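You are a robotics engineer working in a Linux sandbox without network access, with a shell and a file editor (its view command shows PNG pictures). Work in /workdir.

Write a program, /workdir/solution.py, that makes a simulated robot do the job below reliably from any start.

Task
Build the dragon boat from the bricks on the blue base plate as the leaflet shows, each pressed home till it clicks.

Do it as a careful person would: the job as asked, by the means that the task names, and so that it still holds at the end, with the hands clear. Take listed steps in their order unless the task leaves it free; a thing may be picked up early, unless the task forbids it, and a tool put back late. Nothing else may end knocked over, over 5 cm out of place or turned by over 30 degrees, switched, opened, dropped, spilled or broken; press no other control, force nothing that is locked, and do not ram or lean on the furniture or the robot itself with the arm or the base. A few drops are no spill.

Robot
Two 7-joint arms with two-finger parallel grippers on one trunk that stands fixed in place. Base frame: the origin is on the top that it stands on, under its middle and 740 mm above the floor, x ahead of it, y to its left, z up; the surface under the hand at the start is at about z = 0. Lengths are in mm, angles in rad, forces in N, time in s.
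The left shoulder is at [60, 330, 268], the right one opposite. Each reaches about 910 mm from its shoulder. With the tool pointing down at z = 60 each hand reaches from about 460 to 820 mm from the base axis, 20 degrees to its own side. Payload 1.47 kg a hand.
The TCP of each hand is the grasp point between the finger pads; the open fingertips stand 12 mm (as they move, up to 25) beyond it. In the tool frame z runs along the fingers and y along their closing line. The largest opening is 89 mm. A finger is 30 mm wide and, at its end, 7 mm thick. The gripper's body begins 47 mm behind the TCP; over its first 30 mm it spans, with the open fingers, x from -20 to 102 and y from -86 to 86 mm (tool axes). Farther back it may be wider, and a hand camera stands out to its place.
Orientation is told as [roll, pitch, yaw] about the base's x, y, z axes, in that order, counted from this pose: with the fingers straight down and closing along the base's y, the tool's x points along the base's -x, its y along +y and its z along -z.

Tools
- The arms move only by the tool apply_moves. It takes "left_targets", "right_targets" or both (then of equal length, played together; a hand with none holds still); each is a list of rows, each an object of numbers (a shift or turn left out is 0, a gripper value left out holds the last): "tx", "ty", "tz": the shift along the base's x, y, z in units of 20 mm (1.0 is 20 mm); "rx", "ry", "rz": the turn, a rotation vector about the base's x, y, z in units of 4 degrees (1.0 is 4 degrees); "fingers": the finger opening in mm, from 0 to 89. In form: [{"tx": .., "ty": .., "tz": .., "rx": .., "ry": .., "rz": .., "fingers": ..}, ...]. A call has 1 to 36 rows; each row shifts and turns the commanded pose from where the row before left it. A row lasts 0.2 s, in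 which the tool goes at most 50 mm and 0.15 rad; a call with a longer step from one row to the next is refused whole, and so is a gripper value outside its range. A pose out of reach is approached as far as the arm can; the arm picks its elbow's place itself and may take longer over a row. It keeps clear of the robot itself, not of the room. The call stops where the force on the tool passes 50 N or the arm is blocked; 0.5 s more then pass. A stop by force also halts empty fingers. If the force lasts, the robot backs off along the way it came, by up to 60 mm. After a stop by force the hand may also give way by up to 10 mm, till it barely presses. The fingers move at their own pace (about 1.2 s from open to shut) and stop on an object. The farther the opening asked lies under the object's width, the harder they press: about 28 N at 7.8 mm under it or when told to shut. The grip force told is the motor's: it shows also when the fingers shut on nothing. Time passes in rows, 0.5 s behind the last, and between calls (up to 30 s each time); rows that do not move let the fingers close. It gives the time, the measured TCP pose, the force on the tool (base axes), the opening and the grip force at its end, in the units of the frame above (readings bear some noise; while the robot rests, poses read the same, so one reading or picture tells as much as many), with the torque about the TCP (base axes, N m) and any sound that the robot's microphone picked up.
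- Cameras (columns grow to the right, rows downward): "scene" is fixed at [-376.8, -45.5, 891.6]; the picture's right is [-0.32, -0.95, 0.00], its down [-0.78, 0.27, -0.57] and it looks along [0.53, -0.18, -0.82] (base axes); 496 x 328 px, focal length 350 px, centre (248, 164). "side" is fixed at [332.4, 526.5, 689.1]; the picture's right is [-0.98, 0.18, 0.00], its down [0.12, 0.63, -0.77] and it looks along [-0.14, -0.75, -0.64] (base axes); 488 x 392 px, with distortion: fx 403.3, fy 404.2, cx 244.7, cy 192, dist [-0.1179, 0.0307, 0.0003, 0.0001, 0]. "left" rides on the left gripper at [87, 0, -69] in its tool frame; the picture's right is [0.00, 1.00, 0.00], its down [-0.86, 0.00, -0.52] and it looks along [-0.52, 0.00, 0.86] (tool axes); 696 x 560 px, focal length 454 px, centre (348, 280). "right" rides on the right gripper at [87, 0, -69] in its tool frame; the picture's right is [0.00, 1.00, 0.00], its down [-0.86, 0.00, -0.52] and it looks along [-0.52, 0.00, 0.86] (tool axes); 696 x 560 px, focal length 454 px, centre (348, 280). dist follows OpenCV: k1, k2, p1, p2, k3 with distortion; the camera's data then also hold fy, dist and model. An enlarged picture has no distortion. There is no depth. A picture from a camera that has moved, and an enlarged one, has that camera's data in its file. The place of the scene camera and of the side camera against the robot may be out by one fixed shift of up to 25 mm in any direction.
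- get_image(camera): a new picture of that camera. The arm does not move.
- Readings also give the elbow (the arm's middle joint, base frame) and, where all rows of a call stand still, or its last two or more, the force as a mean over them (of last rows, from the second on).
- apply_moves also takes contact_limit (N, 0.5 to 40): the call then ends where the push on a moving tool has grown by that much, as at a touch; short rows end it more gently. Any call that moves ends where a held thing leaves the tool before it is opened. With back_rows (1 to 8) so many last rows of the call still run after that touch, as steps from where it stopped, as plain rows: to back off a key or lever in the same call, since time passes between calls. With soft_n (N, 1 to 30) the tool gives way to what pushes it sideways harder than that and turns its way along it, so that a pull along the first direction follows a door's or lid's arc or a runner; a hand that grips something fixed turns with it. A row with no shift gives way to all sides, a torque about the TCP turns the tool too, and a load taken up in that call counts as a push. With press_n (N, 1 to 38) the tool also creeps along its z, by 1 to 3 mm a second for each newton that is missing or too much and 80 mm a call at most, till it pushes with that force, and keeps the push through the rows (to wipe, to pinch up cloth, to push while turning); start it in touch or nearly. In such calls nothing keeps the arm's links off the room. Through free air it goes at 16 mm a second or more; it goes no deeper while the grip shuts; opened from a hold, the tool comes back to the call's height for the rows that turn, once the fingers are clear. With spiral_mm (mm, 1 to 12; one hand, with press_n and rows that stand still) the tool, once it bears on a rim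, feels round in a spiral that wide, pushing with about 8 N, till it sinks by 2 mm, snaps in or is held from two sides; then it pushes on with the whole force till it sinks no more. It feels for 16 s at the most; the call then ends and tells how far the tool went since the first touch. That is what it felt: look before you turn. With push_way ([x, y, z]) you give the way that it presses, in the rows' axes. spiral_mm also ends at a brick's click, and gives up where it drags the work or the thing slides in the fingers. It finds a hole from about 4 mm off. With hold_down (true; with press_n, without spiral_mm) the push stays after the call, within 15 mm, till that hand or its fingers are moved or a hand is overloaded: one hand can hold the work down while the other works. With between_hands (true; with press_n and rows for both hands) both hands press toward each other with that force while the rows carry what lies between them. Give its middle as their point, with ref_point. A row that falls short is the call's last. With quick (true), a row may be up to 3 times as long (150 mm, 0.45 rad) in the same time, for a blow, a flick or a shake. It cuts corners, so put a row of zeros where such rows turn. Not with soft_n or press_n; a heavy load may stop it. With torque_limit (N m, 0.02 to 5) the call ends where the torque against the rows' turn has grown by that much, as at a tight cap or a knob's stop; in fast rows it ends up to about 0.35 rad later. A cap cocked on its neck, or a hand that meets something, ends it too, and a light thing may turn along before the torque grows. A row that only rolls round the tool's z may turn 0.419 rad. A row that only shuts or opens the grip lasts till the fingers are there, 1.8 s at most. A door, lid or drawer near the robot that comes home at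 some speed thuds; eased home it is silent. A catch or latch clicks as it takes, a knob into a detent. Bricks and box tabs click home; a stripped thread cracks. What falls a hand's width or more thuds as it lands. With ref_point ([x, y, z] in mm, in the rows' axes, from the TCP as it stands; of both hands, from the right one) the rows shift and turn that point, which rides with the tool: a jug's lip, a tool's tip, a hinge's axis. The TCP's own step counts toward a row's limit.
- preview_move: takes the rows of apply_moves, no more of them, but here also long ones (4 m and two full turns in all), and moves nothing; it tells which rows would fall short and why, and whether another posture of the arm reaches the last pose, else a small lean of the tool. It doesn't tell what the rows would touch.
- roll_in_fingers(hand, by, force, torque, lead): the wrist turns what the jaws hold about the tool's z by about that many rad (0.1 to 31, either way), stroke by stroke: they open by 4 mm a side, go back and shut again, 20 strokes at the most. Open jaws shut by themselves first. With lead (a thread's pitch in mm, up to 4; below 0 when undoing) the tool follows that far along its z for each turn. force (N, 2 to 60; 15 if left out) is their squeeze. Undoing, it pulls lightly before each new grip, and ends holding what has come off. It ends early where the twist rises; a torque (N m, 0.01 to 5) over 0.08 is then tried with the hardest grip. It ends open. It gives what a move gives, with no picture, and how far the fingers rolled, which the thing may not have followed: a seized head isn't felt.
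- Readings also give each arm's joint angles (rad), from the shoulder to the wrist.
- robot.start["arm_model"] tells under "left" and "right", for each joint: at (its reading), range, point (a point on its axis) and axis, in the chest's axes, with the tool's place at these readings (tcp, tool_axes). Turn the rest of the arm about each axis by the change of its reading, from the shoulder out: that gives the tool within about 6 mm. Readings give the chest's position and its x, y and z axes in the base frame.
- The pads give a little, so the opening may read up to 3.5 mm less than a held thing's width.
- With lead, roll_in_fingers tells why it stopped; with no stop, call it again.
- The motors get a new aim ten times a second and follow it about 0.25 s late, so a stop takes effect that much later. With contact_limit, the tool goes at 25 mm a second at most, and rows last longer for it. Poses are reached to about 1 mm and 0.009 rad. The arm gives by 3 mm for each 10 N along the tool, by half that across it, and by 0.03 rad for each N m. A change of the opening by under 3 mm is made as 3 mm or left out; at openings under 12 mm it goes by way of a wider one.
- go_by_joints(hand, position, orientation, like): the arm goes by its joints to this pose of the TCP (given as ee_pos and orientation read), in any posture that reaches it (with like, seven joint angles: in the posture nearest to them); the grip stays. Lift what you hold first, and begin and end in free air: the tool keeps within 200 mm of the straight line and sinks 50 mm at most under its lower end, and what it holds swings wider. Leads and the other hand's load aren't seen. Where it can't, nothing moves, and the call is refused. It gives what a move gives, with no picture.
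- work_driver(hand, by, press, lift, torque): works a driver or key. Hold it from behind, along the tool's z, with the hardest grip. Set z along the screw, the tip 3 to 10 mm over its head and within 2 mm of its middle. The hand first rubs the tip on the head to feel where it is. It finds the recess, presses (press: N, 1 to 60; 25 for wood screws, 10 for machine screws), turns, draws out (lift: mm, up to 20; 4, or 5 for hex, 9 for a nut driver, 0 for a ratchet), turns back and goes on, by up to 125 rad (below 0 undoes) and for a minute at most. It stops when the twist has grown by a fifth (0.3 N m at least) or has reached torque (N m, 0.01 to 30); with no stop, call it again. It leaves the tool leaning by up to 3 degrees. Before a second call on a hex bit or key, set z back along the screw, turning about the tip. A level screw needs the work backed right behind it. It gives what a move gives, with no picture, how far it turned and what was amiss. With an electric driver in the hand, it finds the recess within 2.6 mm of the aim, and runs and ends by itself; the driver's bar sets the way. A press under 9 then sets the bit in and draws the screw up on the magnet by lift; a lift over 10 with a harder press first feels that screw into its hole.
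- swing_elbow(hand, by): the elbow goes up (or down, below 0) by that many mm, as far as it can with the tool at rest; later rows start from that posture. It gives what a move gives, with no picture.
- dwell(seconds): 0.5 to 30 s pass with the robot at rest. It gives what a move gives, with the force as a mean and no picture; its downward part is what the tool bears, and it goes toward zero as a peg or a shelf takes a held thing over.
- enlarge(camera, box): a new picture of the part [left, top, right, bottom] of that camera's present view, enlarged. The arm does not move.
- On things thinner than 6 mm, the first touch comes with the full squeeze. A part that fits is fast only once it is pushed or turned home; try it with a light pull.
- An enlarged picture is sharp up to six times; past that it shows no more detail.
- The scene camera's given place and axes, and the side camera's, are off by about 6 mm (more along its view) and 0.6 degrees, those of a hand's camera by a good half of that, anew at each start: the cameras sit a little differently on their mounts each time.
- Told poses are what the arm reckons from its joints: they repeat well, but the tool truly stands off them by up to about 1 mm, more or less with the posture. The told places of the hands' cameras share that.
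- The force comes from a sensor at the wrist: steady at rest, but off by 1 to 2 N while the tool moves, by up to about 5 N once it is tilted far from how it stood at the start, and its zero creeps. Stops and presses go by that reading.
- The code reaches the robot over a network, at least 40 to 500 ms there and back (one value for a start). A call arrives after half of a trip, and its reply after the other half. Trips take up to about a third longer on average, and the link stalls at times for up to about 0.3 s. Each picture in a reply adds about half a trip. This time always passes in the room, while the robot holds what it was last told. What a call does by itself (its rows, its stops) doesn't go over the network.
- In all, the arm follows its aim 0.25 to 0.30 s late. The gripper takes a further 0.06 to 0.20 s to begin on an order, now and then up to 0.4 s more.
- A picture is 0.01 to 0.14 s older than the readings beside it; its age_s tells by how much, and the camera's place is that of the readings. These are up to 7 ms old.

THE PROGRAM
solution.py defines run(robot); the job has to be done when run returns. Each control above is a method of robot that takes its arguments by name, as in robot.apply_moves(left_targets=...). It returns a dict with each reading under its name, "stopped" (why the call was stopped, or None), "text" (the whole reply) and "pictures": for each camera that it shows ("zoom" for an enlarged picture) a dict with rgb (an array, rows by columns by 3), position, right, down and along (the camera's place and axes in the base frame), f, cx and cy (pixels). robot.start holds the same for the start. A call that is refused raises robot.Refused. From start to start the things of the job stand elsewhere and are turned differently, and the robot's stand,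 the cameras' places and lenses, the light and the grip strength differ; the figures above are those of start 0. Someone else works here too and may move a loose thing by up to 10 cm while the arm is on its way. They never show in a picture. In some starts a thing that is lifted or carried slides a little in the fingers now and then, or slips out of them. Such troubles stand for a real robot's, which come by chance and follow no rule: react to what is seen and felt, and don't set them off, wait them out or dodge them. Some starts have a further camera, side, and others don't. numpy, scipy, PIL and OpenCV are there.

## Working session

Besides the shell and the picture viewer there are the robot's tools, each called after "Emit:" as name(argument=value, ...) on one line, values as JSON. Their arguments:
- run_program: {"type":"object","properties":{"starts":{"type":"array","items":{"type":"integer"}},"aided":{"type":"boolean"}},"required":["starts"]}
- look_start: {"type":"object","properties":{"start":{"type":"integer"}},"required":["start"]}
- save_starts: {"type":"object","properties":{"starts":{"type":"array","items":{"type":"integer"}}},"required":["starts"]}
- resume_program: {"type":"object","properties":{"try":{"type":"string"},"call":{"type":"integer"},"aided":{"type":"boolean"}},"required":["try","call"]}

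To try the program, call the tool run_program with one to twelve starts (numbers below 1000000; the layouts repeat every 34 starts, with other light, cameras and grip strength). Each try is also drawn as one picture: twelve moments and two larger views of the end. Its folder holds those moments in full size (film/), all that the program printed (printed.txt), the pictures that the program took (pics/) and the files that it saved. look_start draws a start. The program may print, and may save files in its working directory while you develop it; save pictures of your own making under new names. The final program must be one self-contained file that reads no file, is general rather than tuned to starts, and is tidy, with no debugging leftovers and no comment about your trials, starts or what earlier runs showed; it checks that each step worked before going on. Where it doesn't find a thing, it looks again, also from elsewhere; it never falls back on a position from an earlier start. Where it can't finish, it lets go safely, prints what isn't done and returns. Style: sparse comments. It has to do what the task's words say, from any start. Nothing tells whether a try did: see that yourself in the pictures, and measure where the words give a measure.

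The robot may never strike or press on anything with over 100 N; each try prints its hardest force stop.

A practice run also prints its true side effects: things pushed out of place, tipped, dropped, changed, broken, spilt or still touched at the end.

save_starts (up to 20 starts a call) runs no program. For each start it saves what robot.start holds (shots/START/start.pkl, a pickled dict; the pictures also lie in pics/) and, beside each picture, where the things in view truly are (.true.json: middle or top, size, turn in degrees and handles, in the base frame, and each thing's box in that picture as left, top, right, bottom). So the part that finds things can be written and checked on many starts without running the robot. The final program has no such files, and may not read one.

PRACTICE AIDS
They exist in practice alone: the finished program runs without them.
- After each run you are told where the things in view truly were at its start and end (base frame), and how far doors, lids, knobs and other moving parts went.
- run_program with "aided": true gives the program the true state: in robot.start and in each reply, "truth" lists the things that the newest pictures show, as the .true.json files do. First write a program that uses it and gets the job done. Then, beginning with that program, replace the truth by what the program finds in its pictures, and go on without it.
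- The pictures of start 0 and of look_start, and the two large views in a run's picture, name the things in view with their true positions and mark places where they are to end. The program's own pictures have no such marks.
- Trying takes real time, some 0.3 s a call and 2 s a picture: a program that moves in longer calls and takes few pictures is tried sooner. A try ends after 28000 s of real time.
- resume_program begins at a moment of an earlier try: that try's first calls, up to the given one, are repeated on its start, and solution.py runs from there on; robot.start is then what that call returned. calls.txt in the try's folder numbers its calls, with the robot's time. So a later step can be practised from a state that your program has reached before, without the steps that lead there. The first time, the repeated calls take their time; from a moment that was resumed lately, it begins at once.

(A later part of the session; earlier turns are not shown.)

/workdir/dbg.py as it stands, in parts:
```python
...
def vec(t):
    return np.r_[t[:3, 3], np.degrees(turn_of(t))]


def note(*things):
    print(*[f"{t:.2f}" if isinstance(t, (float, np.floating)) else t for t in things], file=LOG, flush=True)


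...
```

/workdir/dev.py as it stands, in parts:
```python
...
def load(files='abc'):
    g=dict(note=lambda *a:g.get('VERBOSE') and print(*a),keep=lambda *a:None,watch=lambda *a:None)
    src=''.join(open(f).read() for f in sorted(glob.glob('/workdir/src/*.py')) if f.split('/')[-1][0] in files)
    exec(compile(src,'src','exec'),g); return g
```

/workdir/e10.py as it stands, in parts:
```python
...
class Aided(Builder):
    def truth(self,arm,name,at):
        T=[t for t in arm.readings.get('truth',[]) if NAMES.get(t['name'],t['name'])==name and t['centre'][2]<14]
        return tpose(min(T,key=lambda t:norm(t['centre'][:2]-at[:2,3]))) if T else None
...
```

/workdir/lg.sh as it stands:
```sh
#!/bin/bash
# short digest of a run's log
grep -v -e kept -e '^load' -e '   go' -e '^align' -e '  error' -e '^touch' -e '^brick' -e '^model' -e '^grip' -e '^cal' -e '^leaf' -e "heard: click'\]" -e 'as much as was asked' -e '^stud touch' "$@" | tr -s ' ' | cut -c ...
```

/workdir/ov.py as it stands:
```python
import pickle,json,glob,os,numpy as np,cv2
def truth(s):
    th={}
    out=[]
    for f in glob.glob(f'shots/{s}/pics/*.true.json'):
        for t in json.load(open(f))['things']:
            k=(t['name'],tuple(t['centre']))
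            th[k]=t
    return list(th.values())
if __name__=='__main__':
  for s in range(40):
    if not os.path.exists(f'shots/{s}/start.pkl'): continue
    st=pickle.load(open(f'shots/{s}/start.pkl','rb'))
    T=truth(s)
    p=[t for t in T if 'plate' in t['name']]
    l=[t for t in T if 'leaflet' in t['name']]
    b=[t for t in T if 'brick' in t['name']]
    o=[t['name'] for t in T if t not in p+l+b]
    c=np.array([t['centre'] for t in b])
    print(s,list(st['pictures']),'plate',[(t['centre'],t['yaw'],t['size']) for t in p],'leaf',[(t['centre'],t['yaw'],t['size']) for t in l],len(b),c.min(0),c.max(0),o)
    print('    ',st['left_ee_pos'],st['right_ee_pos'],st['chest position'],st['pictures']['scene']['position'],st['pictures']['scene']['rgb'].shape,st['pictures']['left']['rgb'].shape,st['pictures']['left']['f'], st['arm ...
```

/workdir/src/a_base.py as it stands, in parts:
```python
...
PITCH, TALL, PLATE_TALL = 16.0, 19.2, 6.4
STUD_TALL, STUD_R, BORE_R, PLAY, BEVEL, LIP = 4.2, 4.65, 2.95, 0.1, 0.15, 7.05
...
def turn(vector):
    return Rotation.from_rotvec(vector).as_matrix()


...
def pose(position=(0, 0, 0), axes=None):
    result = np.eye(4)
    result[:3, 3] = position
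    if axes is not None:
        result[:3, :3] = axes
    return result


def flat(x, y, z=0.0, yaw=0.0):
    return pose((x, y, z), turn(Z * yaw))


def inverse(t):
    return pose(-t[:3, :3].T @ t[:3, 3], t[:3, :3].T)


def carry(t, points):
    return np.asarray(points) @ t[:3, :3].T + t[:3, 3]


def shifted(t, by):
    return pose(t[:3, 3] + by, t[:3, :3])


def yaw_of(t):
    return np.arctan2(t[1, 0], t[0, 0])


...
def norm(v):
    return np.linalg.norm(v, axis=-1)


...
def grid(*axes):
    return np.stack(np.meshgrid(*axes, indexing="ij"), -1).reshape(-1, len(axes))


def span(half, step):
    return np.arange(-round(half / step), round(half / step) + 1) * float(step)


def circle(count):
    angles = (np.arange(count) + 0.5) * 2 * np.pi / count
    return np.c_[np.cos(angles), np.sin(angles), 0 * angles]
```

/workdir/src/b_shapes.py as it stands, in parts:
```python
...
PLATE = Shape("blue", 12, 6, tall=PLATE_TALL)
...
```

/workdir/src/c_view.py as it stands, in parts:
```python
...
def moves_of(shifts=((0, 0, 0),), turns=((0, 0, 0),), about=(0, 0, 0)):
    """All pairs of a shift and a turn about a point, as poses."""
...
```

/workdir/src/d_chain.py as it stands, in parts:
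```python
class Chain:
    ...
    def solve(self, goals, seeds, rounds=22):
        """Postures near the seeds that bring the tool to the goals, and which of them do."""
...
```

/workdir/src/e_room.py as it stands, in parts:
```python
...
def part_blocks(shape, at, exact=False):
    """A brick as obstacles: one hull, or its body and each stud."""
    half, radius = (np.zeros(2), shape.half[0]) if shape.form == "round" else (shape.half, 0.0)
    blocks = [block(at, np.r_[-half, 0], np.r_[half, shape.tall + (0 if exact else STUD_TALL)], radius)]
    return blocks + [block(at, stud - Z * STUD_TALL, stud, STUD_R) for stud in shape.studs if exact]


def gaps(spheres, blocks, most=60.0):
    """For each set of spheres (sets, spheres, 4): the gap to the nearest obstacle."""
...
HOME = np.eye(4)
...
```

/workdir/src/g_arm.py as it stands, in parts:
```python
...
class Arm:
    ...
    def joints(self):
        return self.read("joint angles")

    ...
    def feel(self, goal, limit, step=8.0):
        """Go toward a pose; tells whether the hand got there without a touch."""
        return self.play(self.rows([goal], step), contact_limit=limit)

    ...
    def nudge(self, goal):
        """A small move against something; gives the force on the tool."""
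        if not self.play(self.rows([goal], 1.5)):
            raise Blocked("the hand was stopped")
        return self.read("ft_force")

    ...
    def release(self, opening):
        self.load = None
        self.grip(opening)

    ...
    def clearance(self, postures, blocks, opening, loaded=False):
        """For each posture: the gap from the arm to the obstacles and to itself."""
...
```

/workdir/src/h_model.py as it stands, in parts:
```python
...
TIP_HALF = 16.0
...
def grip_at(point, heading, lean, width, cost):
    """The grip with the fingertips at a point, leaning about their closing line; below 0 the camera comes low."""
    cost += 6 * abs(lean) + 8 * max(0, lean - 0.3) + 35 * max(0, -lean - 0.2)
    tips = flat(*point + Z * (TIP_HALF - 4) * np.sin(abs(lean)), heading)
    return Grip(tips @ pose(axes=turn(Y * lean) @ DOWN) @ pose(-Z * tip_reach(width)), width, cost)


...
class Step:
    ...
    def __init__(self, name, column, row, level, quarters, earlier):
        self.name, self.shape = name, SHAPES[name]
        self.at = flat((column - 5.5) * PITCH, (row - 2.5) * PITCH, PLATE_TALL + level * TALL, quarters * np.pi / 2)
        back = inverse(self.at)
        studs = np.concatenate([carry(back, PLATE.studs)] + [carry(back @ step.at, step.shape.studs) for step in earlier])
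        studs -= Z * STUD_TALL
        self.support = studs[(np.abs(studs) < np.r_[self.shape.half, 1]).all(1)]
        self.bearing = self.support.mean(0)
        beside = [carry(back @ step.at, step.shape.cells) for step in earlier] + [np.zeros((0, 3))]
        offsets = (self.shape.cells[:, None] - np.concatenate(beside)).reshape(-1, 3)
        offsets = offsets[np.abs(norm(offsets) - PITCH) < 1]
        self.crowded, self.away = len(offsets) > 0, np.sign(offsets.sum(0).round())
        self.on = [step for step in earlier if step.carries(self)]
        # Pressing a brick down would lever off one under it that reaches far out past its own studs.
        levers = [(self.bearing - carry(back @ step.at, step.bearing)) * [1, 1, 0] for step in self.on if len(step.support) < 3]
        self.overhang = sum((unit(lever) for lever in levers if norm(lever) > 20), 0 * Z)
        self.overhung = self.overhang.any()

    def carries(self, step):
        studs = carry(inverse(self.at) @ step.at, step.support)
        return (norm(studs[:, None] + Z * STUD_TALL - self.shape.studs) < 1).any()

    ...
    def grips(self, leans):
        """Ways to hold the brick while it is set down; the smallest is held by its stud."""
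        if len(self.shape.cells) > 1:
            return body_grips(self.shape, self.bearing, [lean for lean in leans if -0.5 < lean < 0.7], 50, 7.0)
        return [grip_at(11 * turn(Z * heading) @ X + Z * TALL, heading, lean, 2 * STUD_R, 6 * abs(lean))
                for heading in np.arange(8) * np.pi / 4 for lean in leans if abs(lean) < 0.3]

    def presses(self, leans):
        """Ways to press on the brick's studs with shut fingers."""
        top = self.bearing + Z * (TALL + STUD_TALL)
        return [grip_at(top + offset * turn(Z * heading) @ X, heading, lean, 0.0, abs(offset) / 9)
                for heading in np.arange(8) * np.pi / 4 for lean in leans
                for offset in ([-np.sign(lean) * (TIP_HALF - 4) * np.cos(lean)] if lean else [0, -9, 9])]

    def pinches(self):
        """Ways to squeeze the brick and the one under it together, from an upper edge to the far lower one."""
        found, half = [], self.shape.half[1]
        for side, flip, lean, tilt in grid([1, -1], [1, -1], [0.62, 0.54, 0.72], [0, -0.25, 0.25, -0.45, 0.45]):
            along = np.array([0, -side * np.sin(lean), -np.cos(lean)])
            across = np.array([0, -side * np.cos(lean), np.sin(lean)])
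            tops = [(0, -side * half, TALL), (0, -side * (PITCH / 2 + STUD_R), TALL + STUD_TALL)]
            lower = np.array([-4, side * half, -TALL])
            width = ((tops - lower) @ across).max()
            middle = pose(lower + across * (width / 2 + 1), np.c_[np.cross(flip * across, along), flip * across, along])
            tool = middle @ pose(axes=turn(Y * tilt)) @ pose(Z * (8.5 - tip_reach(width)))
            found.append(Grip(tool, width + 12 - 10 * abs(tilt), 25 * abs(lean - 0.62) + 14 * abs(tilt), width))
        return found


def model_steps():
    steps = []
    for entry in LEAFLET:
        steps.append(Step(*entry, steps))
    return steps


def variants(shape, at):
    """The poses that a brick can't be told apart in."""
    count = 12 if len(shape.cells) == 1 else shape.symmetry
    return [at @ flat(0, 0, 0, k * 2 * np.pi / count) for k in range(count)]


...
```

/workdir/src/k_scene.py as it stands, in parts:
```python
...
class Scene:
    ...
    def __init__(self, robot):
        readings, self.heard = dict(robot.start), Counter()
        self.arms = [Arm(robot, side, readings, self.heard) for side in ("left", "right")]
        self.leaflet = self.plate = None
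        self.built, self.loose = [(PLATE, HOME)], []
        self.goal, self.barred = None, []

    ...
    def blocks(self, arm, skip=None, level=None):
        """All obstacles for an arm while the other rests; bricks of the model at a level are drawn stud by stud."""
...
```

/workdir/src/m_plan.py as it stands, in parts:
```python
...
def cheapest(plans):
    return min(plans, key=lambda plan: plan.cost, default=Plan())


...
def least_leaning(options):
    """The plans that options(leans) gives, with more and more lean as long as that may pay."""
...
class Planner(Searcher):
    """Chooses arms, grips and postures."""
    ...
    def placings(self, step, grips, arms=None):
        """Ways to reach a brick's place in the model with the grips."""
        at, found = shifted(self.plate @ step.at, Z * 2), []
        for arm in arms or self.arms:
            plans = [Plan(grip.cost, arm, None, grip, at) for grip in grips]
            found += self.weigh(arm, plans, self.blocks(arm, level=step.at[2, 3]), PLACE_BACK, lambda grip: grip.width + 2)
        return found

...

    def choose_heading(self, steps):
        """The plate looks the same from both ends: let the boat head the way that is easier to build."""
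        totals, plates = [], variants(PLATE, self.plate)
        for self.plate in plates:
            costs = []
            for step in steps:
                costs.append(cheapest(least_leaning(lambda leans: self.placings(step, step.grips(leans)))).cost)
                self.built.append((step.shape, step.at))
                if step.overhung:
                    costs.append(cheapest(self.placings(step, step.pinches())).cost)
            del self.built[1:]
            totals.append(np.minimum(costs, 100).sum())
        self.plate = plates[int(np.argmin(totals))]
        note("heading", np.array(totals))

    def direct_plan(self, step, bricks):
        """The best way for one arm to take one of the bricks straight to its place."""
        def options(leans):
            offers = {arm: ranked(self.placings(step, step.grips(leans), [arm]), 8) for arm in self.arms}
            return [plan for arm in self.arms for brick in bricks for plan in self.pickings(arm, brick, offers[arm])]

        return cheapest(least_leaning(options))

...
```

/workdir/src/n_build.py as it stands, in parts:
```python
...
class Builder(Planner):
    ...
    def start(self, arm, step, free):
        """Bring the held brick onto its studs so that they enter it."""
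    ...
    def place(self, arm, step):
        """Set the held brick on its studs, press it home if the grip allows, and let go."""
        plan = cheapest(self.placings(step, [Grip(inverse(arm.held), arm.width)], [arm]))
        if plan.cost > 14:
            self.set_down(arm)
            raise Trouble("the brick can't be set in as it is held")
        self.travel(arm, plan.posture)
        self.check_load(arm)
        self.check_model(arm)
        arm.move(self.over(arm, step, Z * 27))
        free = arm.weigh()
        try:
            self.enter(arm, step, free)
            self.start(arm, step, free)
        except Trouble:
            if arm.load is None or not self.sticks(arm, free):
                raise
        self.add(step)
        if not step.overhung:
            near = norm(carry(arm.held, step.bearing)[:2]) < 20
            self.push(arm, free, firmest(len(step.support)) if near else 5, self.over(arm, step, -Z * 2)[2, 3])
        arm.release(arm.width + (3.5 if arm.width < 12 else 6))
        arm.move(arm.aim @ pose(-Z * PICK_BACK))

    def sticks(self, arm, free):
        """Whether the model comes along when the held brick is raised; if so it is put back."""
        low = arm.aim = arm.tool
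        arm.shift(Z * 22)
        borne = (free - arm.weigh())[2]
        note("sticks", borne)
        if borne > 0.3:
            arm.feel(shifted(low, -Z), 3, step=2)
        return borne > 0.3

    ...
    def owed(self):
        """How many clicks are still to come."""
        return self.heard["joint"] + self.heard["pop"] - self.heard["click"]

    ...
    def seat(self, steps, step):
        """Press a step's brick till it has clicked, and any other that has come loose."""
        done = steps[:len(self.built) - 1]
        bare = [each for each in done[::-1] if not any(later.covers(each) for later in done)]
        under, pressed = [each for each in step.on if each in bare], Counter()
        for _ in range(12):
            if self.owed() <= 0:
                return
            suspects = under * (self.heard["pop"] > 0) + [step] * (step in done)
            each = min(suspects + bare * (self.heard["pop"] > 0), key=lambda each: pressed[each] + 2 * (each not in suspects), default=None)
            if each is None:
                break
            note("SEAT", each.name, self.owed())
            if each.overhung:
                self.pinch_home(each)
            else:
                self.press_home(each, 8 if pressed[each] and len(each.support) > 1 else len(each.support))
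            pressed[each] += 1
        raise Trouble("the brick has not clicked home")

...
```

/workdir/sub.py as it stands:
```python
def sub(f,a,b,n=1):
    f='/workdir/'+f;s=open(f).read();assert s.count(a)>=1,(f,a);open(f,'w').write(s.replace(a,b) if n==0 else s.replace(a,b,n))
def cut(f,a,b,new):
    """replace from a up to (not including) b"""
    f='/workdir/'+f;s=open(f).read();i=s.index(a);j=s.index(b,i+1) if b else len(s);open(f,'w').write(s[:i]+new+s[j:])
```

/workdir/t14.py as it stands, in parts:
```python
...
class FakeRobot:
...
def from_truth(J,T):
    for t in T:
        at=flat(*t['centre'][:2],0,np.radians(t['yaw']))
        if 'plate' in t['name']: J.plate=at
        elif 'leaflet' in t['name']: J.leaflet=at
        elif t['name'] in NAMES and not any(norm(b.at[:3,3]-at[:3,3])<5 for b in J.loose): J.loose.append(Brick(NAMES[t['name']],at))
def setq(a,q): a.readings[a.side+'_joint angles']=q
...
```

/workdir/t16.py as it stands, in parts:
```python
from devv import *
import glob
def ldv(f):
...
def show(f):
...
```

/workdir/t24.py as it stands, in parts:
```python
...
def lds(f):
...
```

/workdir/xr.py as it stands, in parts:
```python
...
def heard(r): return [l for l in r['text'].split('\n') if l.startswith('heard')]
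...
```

```bash
cd /workdir && W=260 ./lg.sh runs/039_start9/log.txt | grep -v STARTED.at.0 | head -70
```

```text
lookout right [ 0.52 0.1 -0.2 1.01 0.03 1.89 -0.02] 458
lookout left [-0.7 0.1 0.01 0.99 0. 1.9 0. ] 160
heading [28.91 28.81]
STEP red two-by-four left 3.77 [ 4.88 -0. 33.46 -179.1 0. 17.97]
['left_ft_force: [-0.1, 0.2, 0.1]', 'left_mean force: [-0.19, 0.21, 0.14]', 'left_gripper_force: 28.5', 'right_ft_force: [0.0, 0.0, -0.1]', 'right_mean force: [-0.05, 0.0, -0.08]', 'right_gripper_force: 0.1'] ['left_ft_force', 'left_mean force', 'left_gripper_
push 9(2,0.1) 14(4,0.3) 19(5,0.4) 18(4,0.8) 6(1,1.7) 2(0,1.9) | 0 2.12 [-0.57 0.7 -0.44]
STEP red two-by-four left 7.91 [ 19.07 0. 34.3 -0. -157.08 -0. ]
push 10(2,0.1) 15(4,0.4) 18(4,0.4) 20(3,0.5) 25(5,0.5) 31(6,0.5) 32(5,0.6) 33(4,0.6) 34(5,0.4) 11(2,2.6) 3(1,4.0) 1(1,1.0) | 0 1.65 [0.4 0.31 0.5 ]
STEP red two-by-three right 4.81 [ 0. 4.56 31.87 121.25 121.25 -12.17]
 ! right apply_moves t=233 ['heard: pop'] [315. 192. 56.3] 47.70
push 5(2,0.4) 5(0,0.3) 6(0,0.4) 7(1,0.4) 9(2,0.4) 12(2,0.4) 6(0,1.1) 3(1,1.2) 1(0,1.2) | 1 1.86 [-0.28 -0.3 0.02]
SEAT red two-by-four 1
push -0(0,0.2) -0(0,0.9) 2(1,1.5) 6(1,1.2) 9(1,1.2) 11(1,1.1) 14(1,1.0) 18(2,1.0) 20(1,0.9) 25(3,0.9) 27(2,0.9) 31(5,0.9) 32(3,0.9) 33(2,0.9) 33(1,0.8) 35(1,0.8) 37(0,0.7) 39(1,0.7) 40(1,0.7) 22(6,3.5) 15(3,3.8) 10(0,4.0) 8(2,2.5) 3(1,2.3) 1(1,0.6) | 1 2.87 [ 
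SEAT red two-by-three 1
push 0(0,0.1) -0(0,0.5) 3(1,0.8) 6(2,0.9) 3(1,0.7) 3(0,1.2) 1(0,0.6) | 0 3.30 [-0.62 0.19 -0.4 ]
RELAY right 13.22 inf [ 0. 17.24 28.16 98.39 -98.39 44.53]
STEP red two-by-three right 1.55 [ -8. 0. 31.57 0. 180. 0. ]
 ! right apply_moves t=387 ['heard: pop'] [318.5 68.3 57.5] 31.70
push 7(2,0.5) 10(3,0.6) 11(2,0.4) 11(2,0.5) 16(3,0.4) 5(2,0.5) 4(0,1.2) 4(1,1.6) 1(0,1.0) | 1 2.06 [-0.07 0.15 -0.2 ]
SEAT red two-by-three 1
push -0(0,0.0) -0(0,0.2) 2(1,0.6) 8(2,0.6) 11(3,0.3) 5(2,0.3) 2(1,1.6) 1(1,0.5) | 0 3.34 [ 0.3 -0.04 0.04]
STEP yellow round left 4.62 [ 4.88 -0. 33.46 -179.1 0. 17.97]
push 9(3,0.2) 8(2,0.3) 13(4,0.3) 15(3,0.4) 17(4,0.4) 20(5,0.3) 22(5,0.3) 24(5,0.4) 6(1,1.4) 3(1,2.1) 1(1,1.3) | 0 1.77 [0.3 0.36 0.04]
STEP brown one-by-six right 5.04 [-35. 0. 31.99 180. -0. 0. ]
push 4(1,0.2) 4(1,0.2) 5(1,0.4) 6(2,0.6) 2(1,0.3) 2(1,0.6) 1(0,0.9) | 1 2.70 [-0.02 -0.33 -0.65]
SEAT brown one-by-six 1
push -0(0,0.1) -0(0,0.4) 3(1,0.5) 2(1,0.1) 1(1,0.8) | 0 3.60 [ 0.04 0.07 -0.06]
STEP brown one-by-six right 8.34 [-44.73 0. 34.69 176.41 -0. 35.76]
push 4(2,0.4) 5(1,0.4) 3(1,0.2) 1(0,1.2) | 1 4.14 [-0.37 -0.03 0.43]
SEAT brown one-by-six 1
push 0(0,0.2) 4(1,0.6) 5(1,0.6) 5(1,0.4) 2(1,1.2) 2(1,1.0) | 0 3.57 [-0.15 -0.61 0.18]
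STEP green slope right 4.54 [-14.38 0. 33.46 0. 168.54 0. ]
SEAT green slope 1
pinch left 60.19 [ -4. 3.83 7.09 0. 171.42 -54.91]
 squeeze 1.11 4.0 [-0.39 0.11 0.48] 1
 squeeze 0.41 11.1 [-0.09 0.21 0.18] 1
 ! left apply_moves t=704 ['heard: click, pop'] [314.9 197.5 52.8] 46.40
 squeeze -1.79 10.9 [-0.19 -0.09 -0.52] 1
SEAT red two-by-three 1
push 0(0,0.2) 0(0,0.8) 2(1,0.6) 5(0,0.8) 7(1,0.7) 8(0,0.7) 5(1,0.5) 3(1,1.1) 3(0,1.1) 0(0,0.4) | 0 3.43 [ 0.36 -0.32 -0.29]
STEP green two-by-two left 1.63 [ 0. 0. 31.57 180. -0. 0. ]
 ! left apply_moves t=790 ['heard: pop'] [318.1 52.2 76.4] 31.70
 ! left apply_moves t=791 ['heard: pop'] [318.1 52.4 76.5] 31.70
push 9(3,0.4) 9(1,0.4) 12(2,0.5) 15(3,0.5) 16(1,0.4) 18(3,0.5) 19(2,0.6) 9(2,1.1) 4(1,1.9) 1(0,2.1) | 2 2.69 [-0.45 -0.06 0.21]
SEAT green two-by-two 2
push -0(0,0.2) -0(0,0.2) 2(1,0.3) 6(1,0.1) 11(3,0.5) 3(1,0.2) 3(1,0.9) 1(0,1.2) | 0 3.18 [-0.51 -0.93 0.29]
STEP green two-by-three left 2.19 [ -8. 0. 31.57 0. 180. 0. ]
push 7(2,0.3) 10(2,0.9) 9(2,0.6) 14(2,0.7) 5(1,0.8) 3(0,0.8) 0(0,1.5) | 0 2.51 [-0.07 -0.27 0.11]
STEP orange slope left 1.61 [ -8. 0. 31.57 0. 180. 0. ]
push 5(2,0.4) 5(0,0.3) 5(0,0.4) 6(0,0.4) 10(2,0.5) 11(1,0.4) 14(2,0.4) 16(3,0.4) 17(2,0.4) 7(2,1.3) 4(1,1.7) 3(1,1.4) -1(0,1.0) | 1 3.57 [ 0.32 0.53 -0.68]
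SEAT orange slope 1
push 0(0,0.1) -0(0,0.3) 2(0,0.7) 0(0,0.7) | 0 3.27 [0.03 0.48 0.47]
STEP white round left 1.70 [ 11. 0. 44.03 0. 180. 0. ]
push 4(1,0.0) 3(0,0.1) 1(0,1.3) | 0 2.23 [-0.55 0.91 -0.18]
STEP white round left 4.26 [ 7.78 7.78 44.03 68.88 -166.3 -0. ]
LOAD [ 0.05 0.04 -0. 0. 0. -0. ] 0.61 9.60
LOAD [ 0.05 -0.03 0. 0. 0. -0. ] 0.58 9.60
LOAD [-0.01 0.14 0. 0. 0. 0. ] 0.61 9.60
push 4(1,0.3) 4(1,0.1) 3(1,0.2) 2(1,0.3) 0(1,1.2) | 0 1.71 [-0.26 0.54 -0.27]
END [('red two-by-four', 18.0, 0), ('red two-by-four', 18.0, 0), ('red two-by-three', 37.0, 0), ('red two-by-three', 37.0, 0), ('yellow round', 37.0, 0), ('brown one-by-six', 37.0, 0), ('brown one-by-six', 37.0, 0), ('green slope', 56.0, 1), ('green two-by-two
```

```bash
cd /workdir && cat t14.py && cat sub.py && cat t24.py && cat devv.py dev.py
```

```text
from devv import *
import ov
class FakeRobot:
    def __init__(s,st): s.start=st
def from_truth(J,T):
    for t in T:
        at=flat(*t['centre'][:2],0,np.radians(t['yaw']))
        if 'plate' in t['name']: J.plate=at
        elif 'leaflet' in t['name']: J.leaflet=at
        elif t['name'] in NAMES and not any(norm(b.at[:3,3]-at[:3,3])<5 for b in J.loose): J.loose.append(Brick(NAMES[t['name']],at))
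def setq(a,q): a.readings[a.side+'_joint angles']=q
def go(J,a,q):
    o=J.other(a);txt=''
    if np.abs(o.joints-o.rest).max()>.1:
        if o.route(o.rest,J.blocks(o)+a.blocks(a.joints)) is None: txt+='!r'
        setq(o,o.rest)
    r=a.route(q,J.blocks(a));txt+='!' if r is None else '^'*(len(r)-1)
    setq(a,q);return txt
if __name__=='__main__':
  for s in map(int,sys.argv[1:]):
    if s==25: continue
    st=pickle.load(open(f'shots/{s}/start.pkl','rb'));J=Planner(FakeRobot(st));from_truth(J,ov.truth(s));t0=time.time();out=[]
    for a in J.arms: setq(a,a.rest)
    J.choose_heading(model_steps())
    for step in model_steps():
        bricks=[b for b in J.loose if b.name==step.name]
        if not bricks: out.append('none');J.built.append((step.shape,step.at));continue
        p=J.direct_plan(step,bricks);txt=''
        ln=lambda g:f'/{np.arcsin(g.tool[2,0]):.1f}'.replace('0.','.') if abs(g.tool[2,0])>.1 else ''
        if p.cost>8:
            r,down=J.relay_plan(step,bricks);txt=f'({p.cost:.0f})'
            if r.cost<p.cost: txt+=go(J,r.arm,r.posture)+go(J,r.arm,down.posture);r.brick.at=down.at;txt+=f'{r.arm.side[0]}{ln(r.grip)}>';p=J.direct_plan(step,bricks)
        if p.arm: txt+=go(J,p.arm,p.posture)+go(J,p.arm,cheapest(J.placings(step,[p.grip],[p.arm])).posture)
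        out.append(txt+(f'{p.arm.side[0].upper()}{p.cost:.0f}'+ln(p.grip) if p.arm else 'FAIL'))
        J.loose.remove(p.brick or bricks[0]);J.built.append((step.shape,step.at))
        if step.overhung: p=cheapest(J.placings(step,step.pinches()));out.append(f'pinch{p.cost:.0f}'+(go(J,p.arm,p.posture) if p.arm else 'FAIL'))
    print(s,' '.join(out).replace('^',''),f'{time.time()-t0:.0f}s',flush=True)
def sub(f,a,b,n=1):
    f='/workdir/'+f;s=open(f).read();assert s.count(a)>=1,(f,a);open(f,'w').write(s.replace(a,b) if n==0 else s.replace(a,b,n))
def cut(f,a,b,new):
    """replace from a up to (not including) b"""
    f='/workdir/'+f;s=open(f).read();i=s.index(a);j=s.index(b,i+1) if b else len(s);open(f,'w').write(s[:i]+new+s[j:])
from t16 import *
g=Shape.__init__.__globals__
def lds(f):
    d=pickle.load(open(f,'rb'));d['rgb']=cv2.imdecode(d['rgb'],1)
    v=View(dict(rgb=d['rgb'],f=d['f'],cx=d['centre'][0]+.5,cy=d['centre'][1]+.5),d['camera'],d['tool'],d['opening']);v.screens=d.get('screens',[]);return v,d
if __name__=='__main__':
  v0,d0=ldv('runs/033_start2/v029.pkl')
  for lip in (6.2,6.4,6.6,6.72,6.85,7.0,7.2):
    g['LIP']=lip;sh=Shape('green',2,2,'slope');out=[]
    for k in (29,30,31,33,35,37):
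        v,d=ldv(f'runs/033_start2/v{k:03d}.pkl')
        at,a,n=refine(v,[(sh,HOME)],v.tool@d0['held'],(5,5,5,.03,.03,.03),reaches=(1.2,1,.8,.6,.5,.5,.5,.5))
        e=visible_edges(v,[(sh,HOME)],at);nn,miss,w=find_edges(v,e,4);miss/=v.scale(at[:3,3])
        out.append((a,np.sqrt((w*np.minimum(miss,.25)**2).sum()/w.sum()),*carry(inverse(v.tool),at[:3,3]),*np.degrees(turn_of(inverse(v.tool@d0['held'])@at))))
    print(lip,np.mean(out,0),np.std(out,0)[2:], '%.3f'%np.mean(out,0)[1])
import dev,pickle,time,sys
globals().update(dev.load('abcdefghijklmnop'))
np.set_printoptions(precision=2,suppress=True,linewidth=200)
MOUNT0=pose([87,0,-69],np.array([[0,1,0],[-0.8556,0,-0.5176],[-0.5176,0,0.8556]]).T)
def camof(p):
    return pose(p['position'],Rotation.from_matrix(np.c_[p['right'],p['down'],p['along']]).as_matrix())
def toolof(last,h): return pose(last[h+'_ee_pos'],Rotation.from_euler('xyz',last[h+'_orientation']).as_matrix()@DOWN)
def mk(d):
    return View(d['pic'],camof(d['pic']),toolof(d['last'],d['hand']),d['last'][d['hand']+'_opening'])
NAMES={'red two-by-four brick':'red two-by-four','red two-by-three brick':'red two-by-three','yellow round brick':'yellow round','brown one-by-six brick':'brown one-by-six','green two-by-two sloped brick':'green slope','green two-by-two brick':'green two-by-two','green two-by-three brick':'green two-by-three','orange two-by-two sloped brick':'orange slope','white round brick':'white round'}
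def draw(v,sets,box=None,k=3):
    im=cv2.resize(v.rgb[...,::-1],None,fx=k,fy=k,interpolation=cv2.INTER_CUBIC)
    for e,c in zip(sets,[(0,255,0),(0,255,255),(255,0,255),(255,255,0)]*5):
        for u in (v.project(e[:,0] if e.ndim==3 else e)+.5)*k-.5:
            if abs(u).max()<1e4: cv2.circle(im,(int(round(u[0]*16)),int(round(u[1]*16))),16,c,-1,cv2.LINE_AA,4)
    if box: im=im[box[1]*k:box[3]*k,box[0]*k:box[2]*k]
    return im
def ld(f):
    d=pickle.load(open(f,'rb'))
    return View(dict(rgb=d['rgb'],f=d['f'],cx=d['centre'][0]+.5,cy=d['centre'][1]+.5),d['camera'],d['tool'],d['opening']),d
import glob,pickle
def load(files='abc'):
    g=dict(note=lambda *a:g.get('VERBOSE') and print(*a),keep=lambda *a:None,watch=lambda *a:None)
    src=''.join(open(f).read() for f in sorted(glob.glob('/workdir/src/*.py')) if f.split('/')[-1][0] in files)
    exec(compile(src,'src','exec'),g); return g
```

```bash
cd /workdir && python - <<'EOF'
from sub import *
sub('src/n_build.py','''        if not step.overhung:
            near = norm''','''        if not step.overhung:
            self.straighten(arm, step)
            near = norm''')
sub('src/n_build.py','''    def sticks(self, arm, free):''','''    def straighten(self, arm, step):
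        """Take out the lean that was used for aiming, which would pry the brick off again."""
        at = arm.tool @ arm.held
        point, lean = carry(at, step.bearing), np.cross(at[:3, 2], self.plate[:3, 2])
        if norm(lean) > 0.006:
            arm.nudge(pose(point, turn(lean)) @ pose(-point) @ arm.aim)
        note("straighten", np.degrees(lean), np.degrees(np.cross((arm.tool @ arm.held)[:3, 2], self.plate[:3, 2])))

    def sticks(self, arm, free):''')
sub('src/n_build.py','''        under, pressed = [each for each in step.on if each in bare], Counter()''','''        under, pressed = [each for each in step.on if each in bare and each.weak], Counter()''')
sub('src/n_build.py','''            suspects = under * (self.heard["pop"] > 0) + [step] * (step in done)
''','''            suspects = ([step] * (step in done) + under * (self.heard["pop"] > 0))[::-1 if step.overhung else 1]
''')
sub('src/h_model.py','''        self.on = [step for step in earlier if step.carries(self)]
''','''        self.on = [step for step in earlier if step.carries(self)]
        self.weak = len(self.support) < len(self.shape.cells)
        # The studs under which there is no gap all the way down to the plate.
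        firm = [carry(back @ step.at, step.firm + Z * TALL) for step in self.on] or [self.support]
        self.firm = self.support[norm(self.support[:, None] - np.concatenate(firm)).min(1) < 1]
''')
cut('src/h_model.py','    def presses(self, leans):','    def pinches','''    def presses(self, leans):
        """Ways to press on the brick's studs with shut fingers, best on those that stand firm."""
        firm = self.firm if len(self.firm) else self.support
        top, found = firm.mean(0) + Z * (TALL + STUD_TALL), []
        soft = self.shape.cells[norm(self.shape.cells[:, None] - firm).min(1) > 1]
        for heading, lean, aside in grid(np.arange(8) * np.pi / 4, leans, [0, -3.5, 3.5]):
            for offset in [-np.sign(lean) * (TIP_HALF - 4) * np.cos(lean)] if lean else [0, -9, 9]:
                tips = flat(*top, heading) @ pose((offset, aside, 0))
                reach = np.abs(carry(inverse(tips), soft) - X * (lean != 0) * -offset)[:, :2]
                levered = (reach < [STUD_R + TIP_HALF * (lean == 0), STUD_R + 7]).all(1).sum()
                found.append(grip_at(tips[:3, 3], heading, lean, 0.0, abs(offset) / 9 + abs(aside) / 2 + 1.5 * levered))
        return found

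''')
cut('src/m_plan.py','    def choose_heading','    def direct_plan','''    def difficulty(self, steps, plate):
        """How hard each move of the whole build is with the plate at a pose."""
        costs, before, self.plate = [], self.plate, plate
        for step in steps:
            costs.append(cheapest(least_leaning(lambda leans: self.placings(step, step.grips(leans)))).cost)
            self.built.append((step.shape, step.at))
            if step.overhung:
                costs.append(cheapest(self.placings(step, step.pinches())).cost)
            for pressed in step.on if step.overhung else [step] * step.weak:
                costs.append(cheapest(least_leaning(lambda leans: self.placings(pressed, pressed.presses(leans)))).cost)
        del self.built[1:]
        self.plate = before
        return np.array(costs)

    def choose_heading(self, steps):
        """The plate looks the same from both ends: let the boat head the way that is easier to build."""
        self.plate = min(variants(PLATE, self.plate), key=lambda plate: self.difficulty(steps, plate).clip(0, 100).sum())

''')
EOF
cat > t26.py <<'EOF'
from t14 import *
for s in map(int,sys.argv[1:]):
    if s==25: continue
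    st=pickle.load(open(f'shots/{s}/start.pkl','rb'));J=Planner(FakeRobot(st));from_truth(J,ov.truth(s));t0=time.time()
    for a in J.arms: setq(a,a.rest)
    steps=model_steps()
    r=[J.difficulty(steps,p) for p in variants(PLATE,J.plate)];r.sort(key=lambda c:c.clip(0,100).sum())
    print(s,J.plate[:2,3],*['|'+' '.join('X' if c>99 else '%.0f'%c for c in x) for x in r],'%.0fs'%(time.time()-t0),flush=True)
EOF
python -c "
from devv import *
for s in model_steps(): print(s.name,s.weak,len(s.support),len(s.firm),s.firm.mean(0) if len(s.firm) else None)"
(python t26.py $(seq 0 16) > o1.txt &  python t26.py $(seq 17 33) > o2.txt; wait); cat o1.txt o2.txt
```

```text
red two-by-four False 8 8 [0. 0. 0.]
red two-by-four False 8 8 [0. 0. 0.]
red two-by-three True 2 2 [16.  0. -0.]
red two-by-three True 4 4 [-8.  0. -0.]
yellow round False 4 4 [ 0.  0. -0.]
brown one-by-six True 2 2 [ 0.  0. -0.]
brown one-by-six True 2 2 [ 0.  0. -0.]
green slope False 4 0 None
green two-by-two False 4 2 [-8.  0.  0.]
green two-by-three True 4 2 [-16.   0.   0.]
orange slope True 2 2 [-8. -0. -0.]
white round False 1 0 None
white round False 1 0 None
0 [ 191. -188.] |5 3 9 9 3 3 4 8 8 6 4 11 5 X 2 2 3 2 3 2 2 |3 5 2 3 6 8 4 6 4 8 7 2 2 5 9 5 7 4 6 X X 9s
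1 [303.  55.] |2 2 2 2 2 2 2 4 2 4 2 2 2 4 2 2 2 2 2 2 2 |2 2 2 2 2 2 2 4 2 4 2 2 2 4 2 2 2 2 2 2 2 7s
2 [ 327. -247.] |2 2 2 2 2 2 2 5 2 4 2 2 2 4 2 2 2 2 2 2 2 |2 2 2 2 2 2 2 4 2 4 2 2 2 4 2 2 2 2 2 2 3 8s
3 [ 248. -290.] |3 2 8 9 2 2 3 8 8 5 2 10 3 X 2 2 2 2 2 2 2 |2 3 2 2 6 8 3 4 2 7 7 2 2 4 7 5 7 4 6 6 X 7s
4 [328.  37.] |2 2 2 2 2 2 2 4 2 4 2 2 2 4 2 2 2 2 2 2 2 |2 2 2 2 2 2 2 4 2 4 2 2 2 4 2 2 2 2 2 2 2 6s
5 [289.   0.] |2 2 2 2 2 2 2 4 2 4 2 2 2 4 2 2 2 2 2 2 2 |2 2 2 2 2 2 2 4 2 4 2 2 2 4 2 2 2 2 2 2 2 6s
6 [287.  25.] |2 2 2 2 2 2 2 4 2 4 2 2 2 4 2 2 2 2 2 2 2 |2 2 2 2 2 2 2 4 2 4 2 2 2 4 2 2 2 2 2 2 2 6s
7 [ 187. -229.] |5 9 3 6 5 8 5 6 6 6 8 3 2 7 5 4 6 6 5 4 6 |9 5 5 8 4 6 5 6 8 6 6 7 2 X 3 3 5 4 4 3 3 10s
8 [355. -21.] |2 2 2 2 2 2 2 4 2 4 2 2 2 4 2 2 2 2 2 2 2 |2 2 2 2 2 2 2 4 2 4 2 2 2 4 2 2 2 2 2 2 2 6s
9 [319. 118.] |2 2 2 2 2 2 2 4 2 4 2 2 2 4 2 2 2 2 2 2 2 |2 2 2 2 2 2 2 4 2 4 2 2 2 4 2 2 2 2 2 2 2 6s
10 [263. 217.] |3 2 3 4 2 2 2 5 4 4 2 3 2 5 2 2 2 2 2 2 2 |2 3 2 2 3 4 2 4 2 5 2 2 2 4 3 2 3 2 3 2 3 6s
11 [337.  30.] |2 2 2 2 2 2 2 4 2 4 2 2 2 4 2 2 2 2 2 2 2 |2 2 2 2 2 2 2 4 2 4 2 2 2 4 2 2 2 2 2 2 2 6s
12 [455. 166.] |2 2 2 2 2 2 2 4 2 4 2 2 2 4 2 2 2 2 2 2 2 |2 2 2 2 2 2 2 4 2 4 2 2 2 4 2 2 2 2 2 2 2 7s
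13 [304. 142.] |2 2 2 2 2 2 2 4 2 4 2 2 2 4 2 2 2 2 2 2 2 |2 2 2 2 2 2 2 4 2 4 2 2 2 4 2 2 2 2 2 2 2 6s
14 [259.  80.] |2 2 2 3 2 2 2 4 2 4 2 2 2 4 2 2 2 2 2 2 2 |2 2 2 2 2 2 2 4 2 4 2 2 2 4 2 2 3 2 3 2 2 6s
15 [161.  21.] |2 2 2 3 2 2 2 9 2 5 2 10 X 4 2 2 2 2 2 2 2 |2 2 2 2 2 2 2 5 2 5 2 2 2 4 2 2 2 2 2 X X 5s
16 [ 322. -412.] |2 2 3 3 2 3 2 5 3 5 3 2 2 5 2 2 2 2 2 2 3 |2 2 2 2 3 3 2 5 3 5 3 2 2 4 3 2 3 2 3 2 3 5s
17 [ 428. -279.] |2 2 2 2 2 2 2 5 2 4 2 2 2 4 2 2 2 2 2 2 2 |2 2 2 2 2 2 2 4 2 5 2 2 2 4 2 2 2 2 2 2 2 8s
18 [ 356. -101.] |2 2 2 2 2 2 2 4 2 4 2 2 2 4 2 2 2 2 2 2 2 |2 2 2 2 2 2 2 4 2 4 2 2 2 4 2 2 2 2 2 2 2 8s
19 [443. 137.] |2 2 2 2 2 2 2 4 2 4 2 2 2 4 2 2 2 2 2 2 2 |2 2 2 2 2 2 2 4 2 4 2 2 2 4 2 2 2 2 2 2 2 7s
20 [ 286. -172.] |2 2 2 4 2 2 2 5 2 4 2 3 2 4 2 2 2 2 2 2 2 |2 2 2 2 2 3 2 4 2 5 2 2 2 4 3 3 3 3 3 3 4 8s
21 [275. -68.] |2 2 2 2 2 2 2 4 2 4 2 2 2 4 2 2 2 2 2 2 2 |2 2 2 2 2 2 2 4 2 4 2 2 2 4 2 2 2 2 2 2 2 7s
22 [447. 196.] |2 2 2 2 2 2 2 4 2 4 2 2 2 4 2 2 2 2 2 2 2 |2 2 2 2 2 2 2 4 2 4 2 2 2 4 2 2 2 2 2 2 2 7s
23 [334. -75.] |2 2 2 2 2 2 2 4 2 4 2 2 2 4 2 2 2 2 2 2 2 |2 2 2 2 2 2 2 4 2 4 2 2 2 4 2 2 2 2 2 2 2 6s
24 [285.  30.] |2 2 2 2 2 2 2 4 2 4 2 2 2 4 2 2 2 2 2 2 2 |2 2 2 2 2 2 2 4 2 4 2 2 2 4 2 2 2 2 2 2 2 6s
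26 [351.  35.] |2 2 2 2 2 2 2 4 2 4 2 2 2 4 2 2 2 2 2 2 2 |2 2 2 2 2 2 2 4 2 4 2 2 2 4 2 2 2 2 2 2 2 6s
27 [299. 148.] |2 2 2 2 2 2 2 4 2 4 2 2 2 4 2 2 2 2 2 2 2 |2 2 2 2 2 2 2 4 2 4 2 2 2 4 2 2 2 2 2 2 2 6s
28 [ 388. -187.] |2 2 2 2 2 2 2 4 2 4 2 2 2 4 2 2 2 2 2 2 2 |2 2 2 2 2 2 2 4 2 4 2 2 2 4 2 2 2 2 2 2 2 7s
29 [238.  37.] |2 2 2 2 2 2 2 4 2 5 2 2 2 4 2 2 2 2 2 2 2 |2 2 2 2 2 2 2 5 2 4 2 2 5 4 2 2 2 2 2 2 2 6s
30 [423. 188.] |2 2 2 2 2 2 2 4 2 4 2 2 2 4 2 2 2 2 2 2 2 |2 2 2 2 2 2 2 4 2 4 2 2 2 4 2 2 2 2 2 2 2 7s
31 [ 324. -184.] |2 2 2 2 2 2 2 4 2 4 2 2 2 4 2 2 2 2 2 2 2 |2 2 2 2 2 2 2 4 2 4 2 2 2 4 2 2 2 2 2 2 2 8s
32 [307. 289.] |2 2 2 3 2 2 2 5 3 4 2 2 2 4 2 2 2 2 2 2 2 |2 2 2 2 2 3 2 4 2 4 2 2 2 4 2 2 3 2 3 2 3 7s
33 [270.  18.] |2 2 2 2 2 2 2 4 2 4 2 2 2 4 2 2 2 2 2 2 2 |2 2 2 2 2 2 2 4 2 4 2 2 2 4 2 2 2 2 2 2 2 6s
```

```bash
cd /workdir && cat > t27.py <<'EOF'
from t14 import *
for s in map(int,sys.argv[1:]):
    st=pickle.load(open(f'shots/{s}/start.pkl','rb'));J=Planner(FakeRobot(st));from_truth(J,ov.truth(s));t0=time.time()
    for a in J.arms: setq(a,a.rest)
    steps=model_steps()
    posts=np.array([[0,0,0]]+[a.chain.shoulder*[1,1,0] for a in J.arms])
    cand=[(sh,t) for sh in circle(12)*30 for t in (-.38,0,.38)]
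    def P(c,p): return shifted(p@flat(0,0,0,c[1]),c[0])
    def crowd(p): return np.exp(-norm(carry(p,[[-88,0,0],[0,0,0],[88,0,0]])[:,None]-posts)/60).sum()
    def hits(p): return (gaps(np.array([np.c_[carry(b.at,b.shape.cells+Z*3),np.full(len(b.shape.cells),11)][[0,-1]] for b in J.loose]),part_blocks(PLATE,p))<2).sum()
    cand.sort(key=lambda c:crowd(P(c,J.plate)))
    print(s,'base',crowd(J.plate))
    for c in cand[:5]:
        r=[J.difficulty(steps,P(c,p)) for p in variants(PLATE,J.plate)]
        print(c[0][:2].round(),c[1],'%.2f'%crowd(P(c,J.plate)),hits(P(c,J.plate)),*['|'+' '.join('X' if c>99 else '%.0f'%c for c in x) for x in r],flush=True)
EOF
(python t27.py 0 3 > o1.txt &  python t27.py 7 15 > o2.txt; wait); cat o1.txt o2.txt
```

```text
0 base 0.24878361704770452
[21. 21.] -0.38 0.15 0 |2 4 2 2 4 6 3 4 2 6 5 2 2 4 4 4 6 3 4 5 6 |4 2 4 6 2 2 3 6 6 4 3 5 2 X 2 2 2 2 2 2 2
[29.  8.] -0.38 0.15 0 |2 4 2 2 4 6 3 4 2 6 6 2 2 4 4 4 6 4 4 5 6 |4 2 4 7 2 2 3 6 6 4 3 6 2 X 2 2 2 2 2 2 2
[29.  8.] 0.38 0.16 0 |2 4 2 2 4 6 3 4 2 6 6 2 2 4 5 4 6 4 5 5 6 |4 2 4 7 2 2 3 6 6 4 3 6 2 X 2 2 2 2 2 2 2
[ 8. 29.] -0.38 0.16 1 |3 4 2 2 4 6 3 4 2 6 5 2 2 4 4 4 6 4 4 5 6 |4 3 4 6 2 2 3 6 6 4 3 5 2 X 2 2 2 2 2 2 2
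[21. 21.] 0.38 0.16 0 |2 4 2 2 4 6 3 4 2 6 6 2 2 4 4 4 6 3 4 5 6 |4 2 4 7 2 2 3 7 6 4 3 5 3 X 2 2 2 2 2 2 2
3 base 0.22109312109520146
[29.  8.] -0.38 0.11 0 |2 3 2 2 3 6 2 4 2 5 4 2 2 4 4 4 5 3 4 4 6 |3 2 4 6 2 2 2 5 5 4 2 5 2 X 2 2 2 2 3 2 3
[21. 21.] -0.38 0.11 0 |2 3 2 2 4 6 2 4 2 5 5 2 2 4 4 4 5 4 4 4 6 |3 2 4 6 2 2 2 5 6 4 2 5 2 X 2 2 2 2 2 2 2
[29. -8.] -0.38 0.12 0 |2 3 2 3 3 6 2 4 2 5 3 2 2 4 4 4 6 4 4 5 6 |3 2 4 6 2 3 2 5 5 4 2 5 2 X 2 2 3 2 3 2 3
[ 8. 29.] -0.38 0.13 0 |2 3 2 2 5 6 3 4 2 5 6 2 2 4 5 4 6 4 4 5 6 |3 2 5 6 2 2 3 6 6 4 2 6 2 X 2 2 2 2 2 2 2
[29.  8.] 0 0.14 0 |2 3 2 2 3 6 2 4 2 6 4 2 2 4 4 4 6 3 4 5 6 |3 2 4 7 2 2 2 7 5 4 2 5 3 X 2 2 2 2 2 2 2
7 base 0.20345158894839016
[29.  8.] -0.38 0.13 0 |5 4 4 5 3 5 4 6 5 5 6 4 2 7 3 2 3 3 3 3 3 |4 5 3 5 4 5 4 5 6 6 6 2 2 5 4 3 4 3 3 2 4
[29.  8.] 0 0.14 0 |6 3 4 6 3 4 4 6 6 5 6 6 2 X 2 2 2 2 2 2 3 |3 6 2 3 4 6 4 5 5 6 6 2 2 5 4 4 5 4 4 3 6
[21. 21.] -0.38 0.14 0 |4 6 4 5 3 6 4 6 5 6 6 3 2 6 3 3 4 3 4 3 3 |6 4 3 6 4 5 4 5 6 6 5 3 2 7 3 3 4 3 3 2 3
[29. -8.] -0.38 0.14 0 |6 3 4 6 3 5 4 6 6 6 6 4 2 7 3 2 3 3 2 3 3 |3 6 3 5 4 6 4 5 5 6 6 2 2 5 4 4 4 3 4 3 4
[21. 21.] 0 0.14 0 |6 3 4 6 3 4 4 6 6 6 5 5 2 X 3 2 2 2 2 2 3 |3 6 3 4 4 6 4 5 5 6 6 2 2 5 4 4 4 4 4 3 4
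15 base 0.390606894646579
[29. -8.] 0.38 0.21 0 |2 2 2 2 2 2 2 4 2 4 2 2 2 4 2 2 2 2 2 2 2 |2 2 2 2 2 2 2 5 2 4 2 2 4 4 2 2 2 2 2 2 2
[29.  8.] -0.38 0.22 0 |2 2 2 2 2 2 2 4 2 5 2 2 2 4 2 2 2 2 2 2 2 |2 2 2 2 2 2 2 5 2 4 2 2 7 4 2 2 2 2 2 2 2
[29.  8.] 0.38 0.22 1 |2 2 2 2 2 2 2 4 2 4 2 2 2 4 2 2 2 2 2 2 2 |2 2 2 2 2 2 2 4 2 4 2 2 3 4 2 2 2 2 2 2 2
[21. 21.] -0.38 0.22 0 |2 2 2 2 2 2 2 5 2 5 2 2 2 4 2 2 3 2 3 2 2 |2 2 2 3 2 2 2 5 2 5 2 2 9 4 2 2 2 2 2 2 2
[ 21. -21.] 0.38 0.23 0 |2 2 2 2 2 2 2 4 2 5 2 2 2 4 2 2 2 2 2 2 3 |2 2 2 2 2 2 2 5 2 4 2 3 6 4 2 2 2 2 2 2 2
```

```bash
cd /workdir && python - <<'EOF'
from sub import *
cut('src/m_plan.py','    def choose_heading','    def direct_plan','''    def choose_berth(self, steps):
        """Head the boat the way that is easier to build; a plate that lies too near a column is to be slid off a little."""
        def easiest(moves):
            options = [(self.difficulty(steps, move @ plate), plate, move) for move in moves for plate in variants(PLATE, self.plate)]
            return min(options, key=lambda option: option[0].clip(0, 100).sum())

        def crowding(move):
            spine = carry(move @ self.plate, span(88, 88)[:, None] * X)
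            met = sum(gaps(np.c_[carry(brick.at, brick.shape.outline), 0 * brick.shape.outline[:, 0]][None],
                           part_blocks(PLATE, move @ self.plate))[0] < 3 for brick in self.loose)
            return np.exp(-norm(spine[:, None] - posts) / 60).sum() * (1 + 0.3 * met)

        posts = [0 * Z] + [arm.chain.shoulder * [1, 1, 0] for arm in self.arms]
        costs, plate, move = easiest([HOME])
        if costs.max() > 8.5:
            moves = moves_of(circle(12) * 28, span(0.3, 0.3)[:, None] * Z, self.plate[:3, 3])
            costs, plate, move = easiest([HOME] + sorted(moves, key=crowding)[:3])
        self.plate, self.berth = plate, move @ plate
        note("berth", vec(inverse(plate) @ self.berth), costs.max())

''')
sub('src/n_build.py','''        arm.release(arm.width + (3.5 if''','''        if len(self.built) < 4 and not self.owed():
            self.slide(arm)
        arm.release(arm.width + (3.5 if''')
sub('src/n_build.py','''    def sticks(self, arm, free):''','''    def slide(self, arm):
        """With a pressed brick still in the fingers, slide the plate to its berth."""
        move, before = self.berth @ inverse(self.plate), arm.tool
        if 15 < norm(self.berth[:3, 3] - self.plate[:3, 3]) < 45 and abs(yaw_of(move)) < 0.5:
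            self.plate, plate = self.berth, self.plate
            postures, good = arm.chain.solve((move @ before)[None], arm.joints[None])
            if good[0] and arm.clearance(postures, self.blocks(arm, level=PLATE_TALL), arm.width + 6)[0] > 0:
                arm.feel(flat(*move[:2, 3], 0, yaw_of(move)) @ arm.aim, 8, step=4)
            self.plate = arm.tool @ inverse(before) @ plate
            note("SLID", vec(inverse(self.berth) @ self.plate))

    def sticks(self, arm, free):''')
sub('src/k_scene.py','self.leaflet = self.plate = None','self.leaflet = self.plate = self.berth = None')
sub('e10.py','J.choose_heading','J.choose_berth');sub('t14.py','J.choose_heading(model_steps())','J.choose_berth(model_steps());J.plate=J.berth')
EOF
ls runs/*/s*_leaf.pkl | wc -l; ls runs/*/s*_out.pkl | wc -l; ls runs/*/s*_zoom.pkl | wc -l; ls -d runs/*/ | tail -30 | tr '\n' ' '
cat > t28.py <<'EOF'
from t24 import *
import glob
fs=sys.argv[2:];W=int(sys.argv[1]);ims=[]
for f in fs:
    v,d=lds(f);im=np.ascontiguousarray(v.rgb[...,::-1]);k=1392/W/im.shape[1];im=cv2.resize(im,(1392//W,int(1392/W*560/696)),interpolation=cv2.INTER_AREA);cv2.putText(im,f.split('/')[1][:12]+f.split('/')[2][:4],(2,12),0,.4,(0,0,255));ims.append(im)
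while len(ims)%W: ims.append(ims[0]*0)
cv2.imwrite('o.png',np.vstack([np.hstack(ims[i:i+W]) for i in range(0,len(ims),W)]))
EOF
python t28.py 3 runs/026_start*/s*_leaf.pkl runs/039_start9/s*_leaf.pkl runs/037*/s003_leaf.pkl 2>&1 | tail -1; ls runs/026_start*/ | head -40 | tr '\n' ' '
```

```text
38
32
240
runs/021_start1/ runs/022_start1/ runs/023_start1/ runs/024_start1/ runs/025_start1/ runs/026_start0/ runs/026_start2/ runs/026_start3/ runs/027_start2/ runs/028_start2/ runs/029_start3/ runs/030_start2/ runs/031_start3/ runs/032_start0/ runs/032_start2/ runs/033_start0/ runs/033_start2/ runs/034_start0/ runs/034_start2/ runs/035_start2/ runs/036_start2/ runs/036_start6/ runs/037_start1/ runs/037_start4/ runs/037_start6/ runs/038_start1/ runs/038_start2/ runs/038_start6/ runs/039_start2/ runs/039_start9/ runs/026_start0/: calls.txt film film.png log.txt pics printed.txt s001_rest.pkl s002_rest.pkl s003_leaf.pkl s004_leaf.pkl s005_out.pkl s006_zoomplate.pkl s007_zoom.pkl s008_zoom.pkl s009_zoom.pkl s010_zoom.pkl s011_zoom.pkl s012_zoom.pkl s013_zoom.pkl s014_zoom.pkl s015_zoom.pkl s016_zoom.pkl s017_zoom.pkl solution.py  runs/026_start2/: calls.txt film film.png log.txt pics printed.txt s001_rest.pkl s002_rest.pkl s003_leaf.pkl s004_leaf.pkl s005_out.pkl s006_zoomplate.pkl s007_zoom.pkl 
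```

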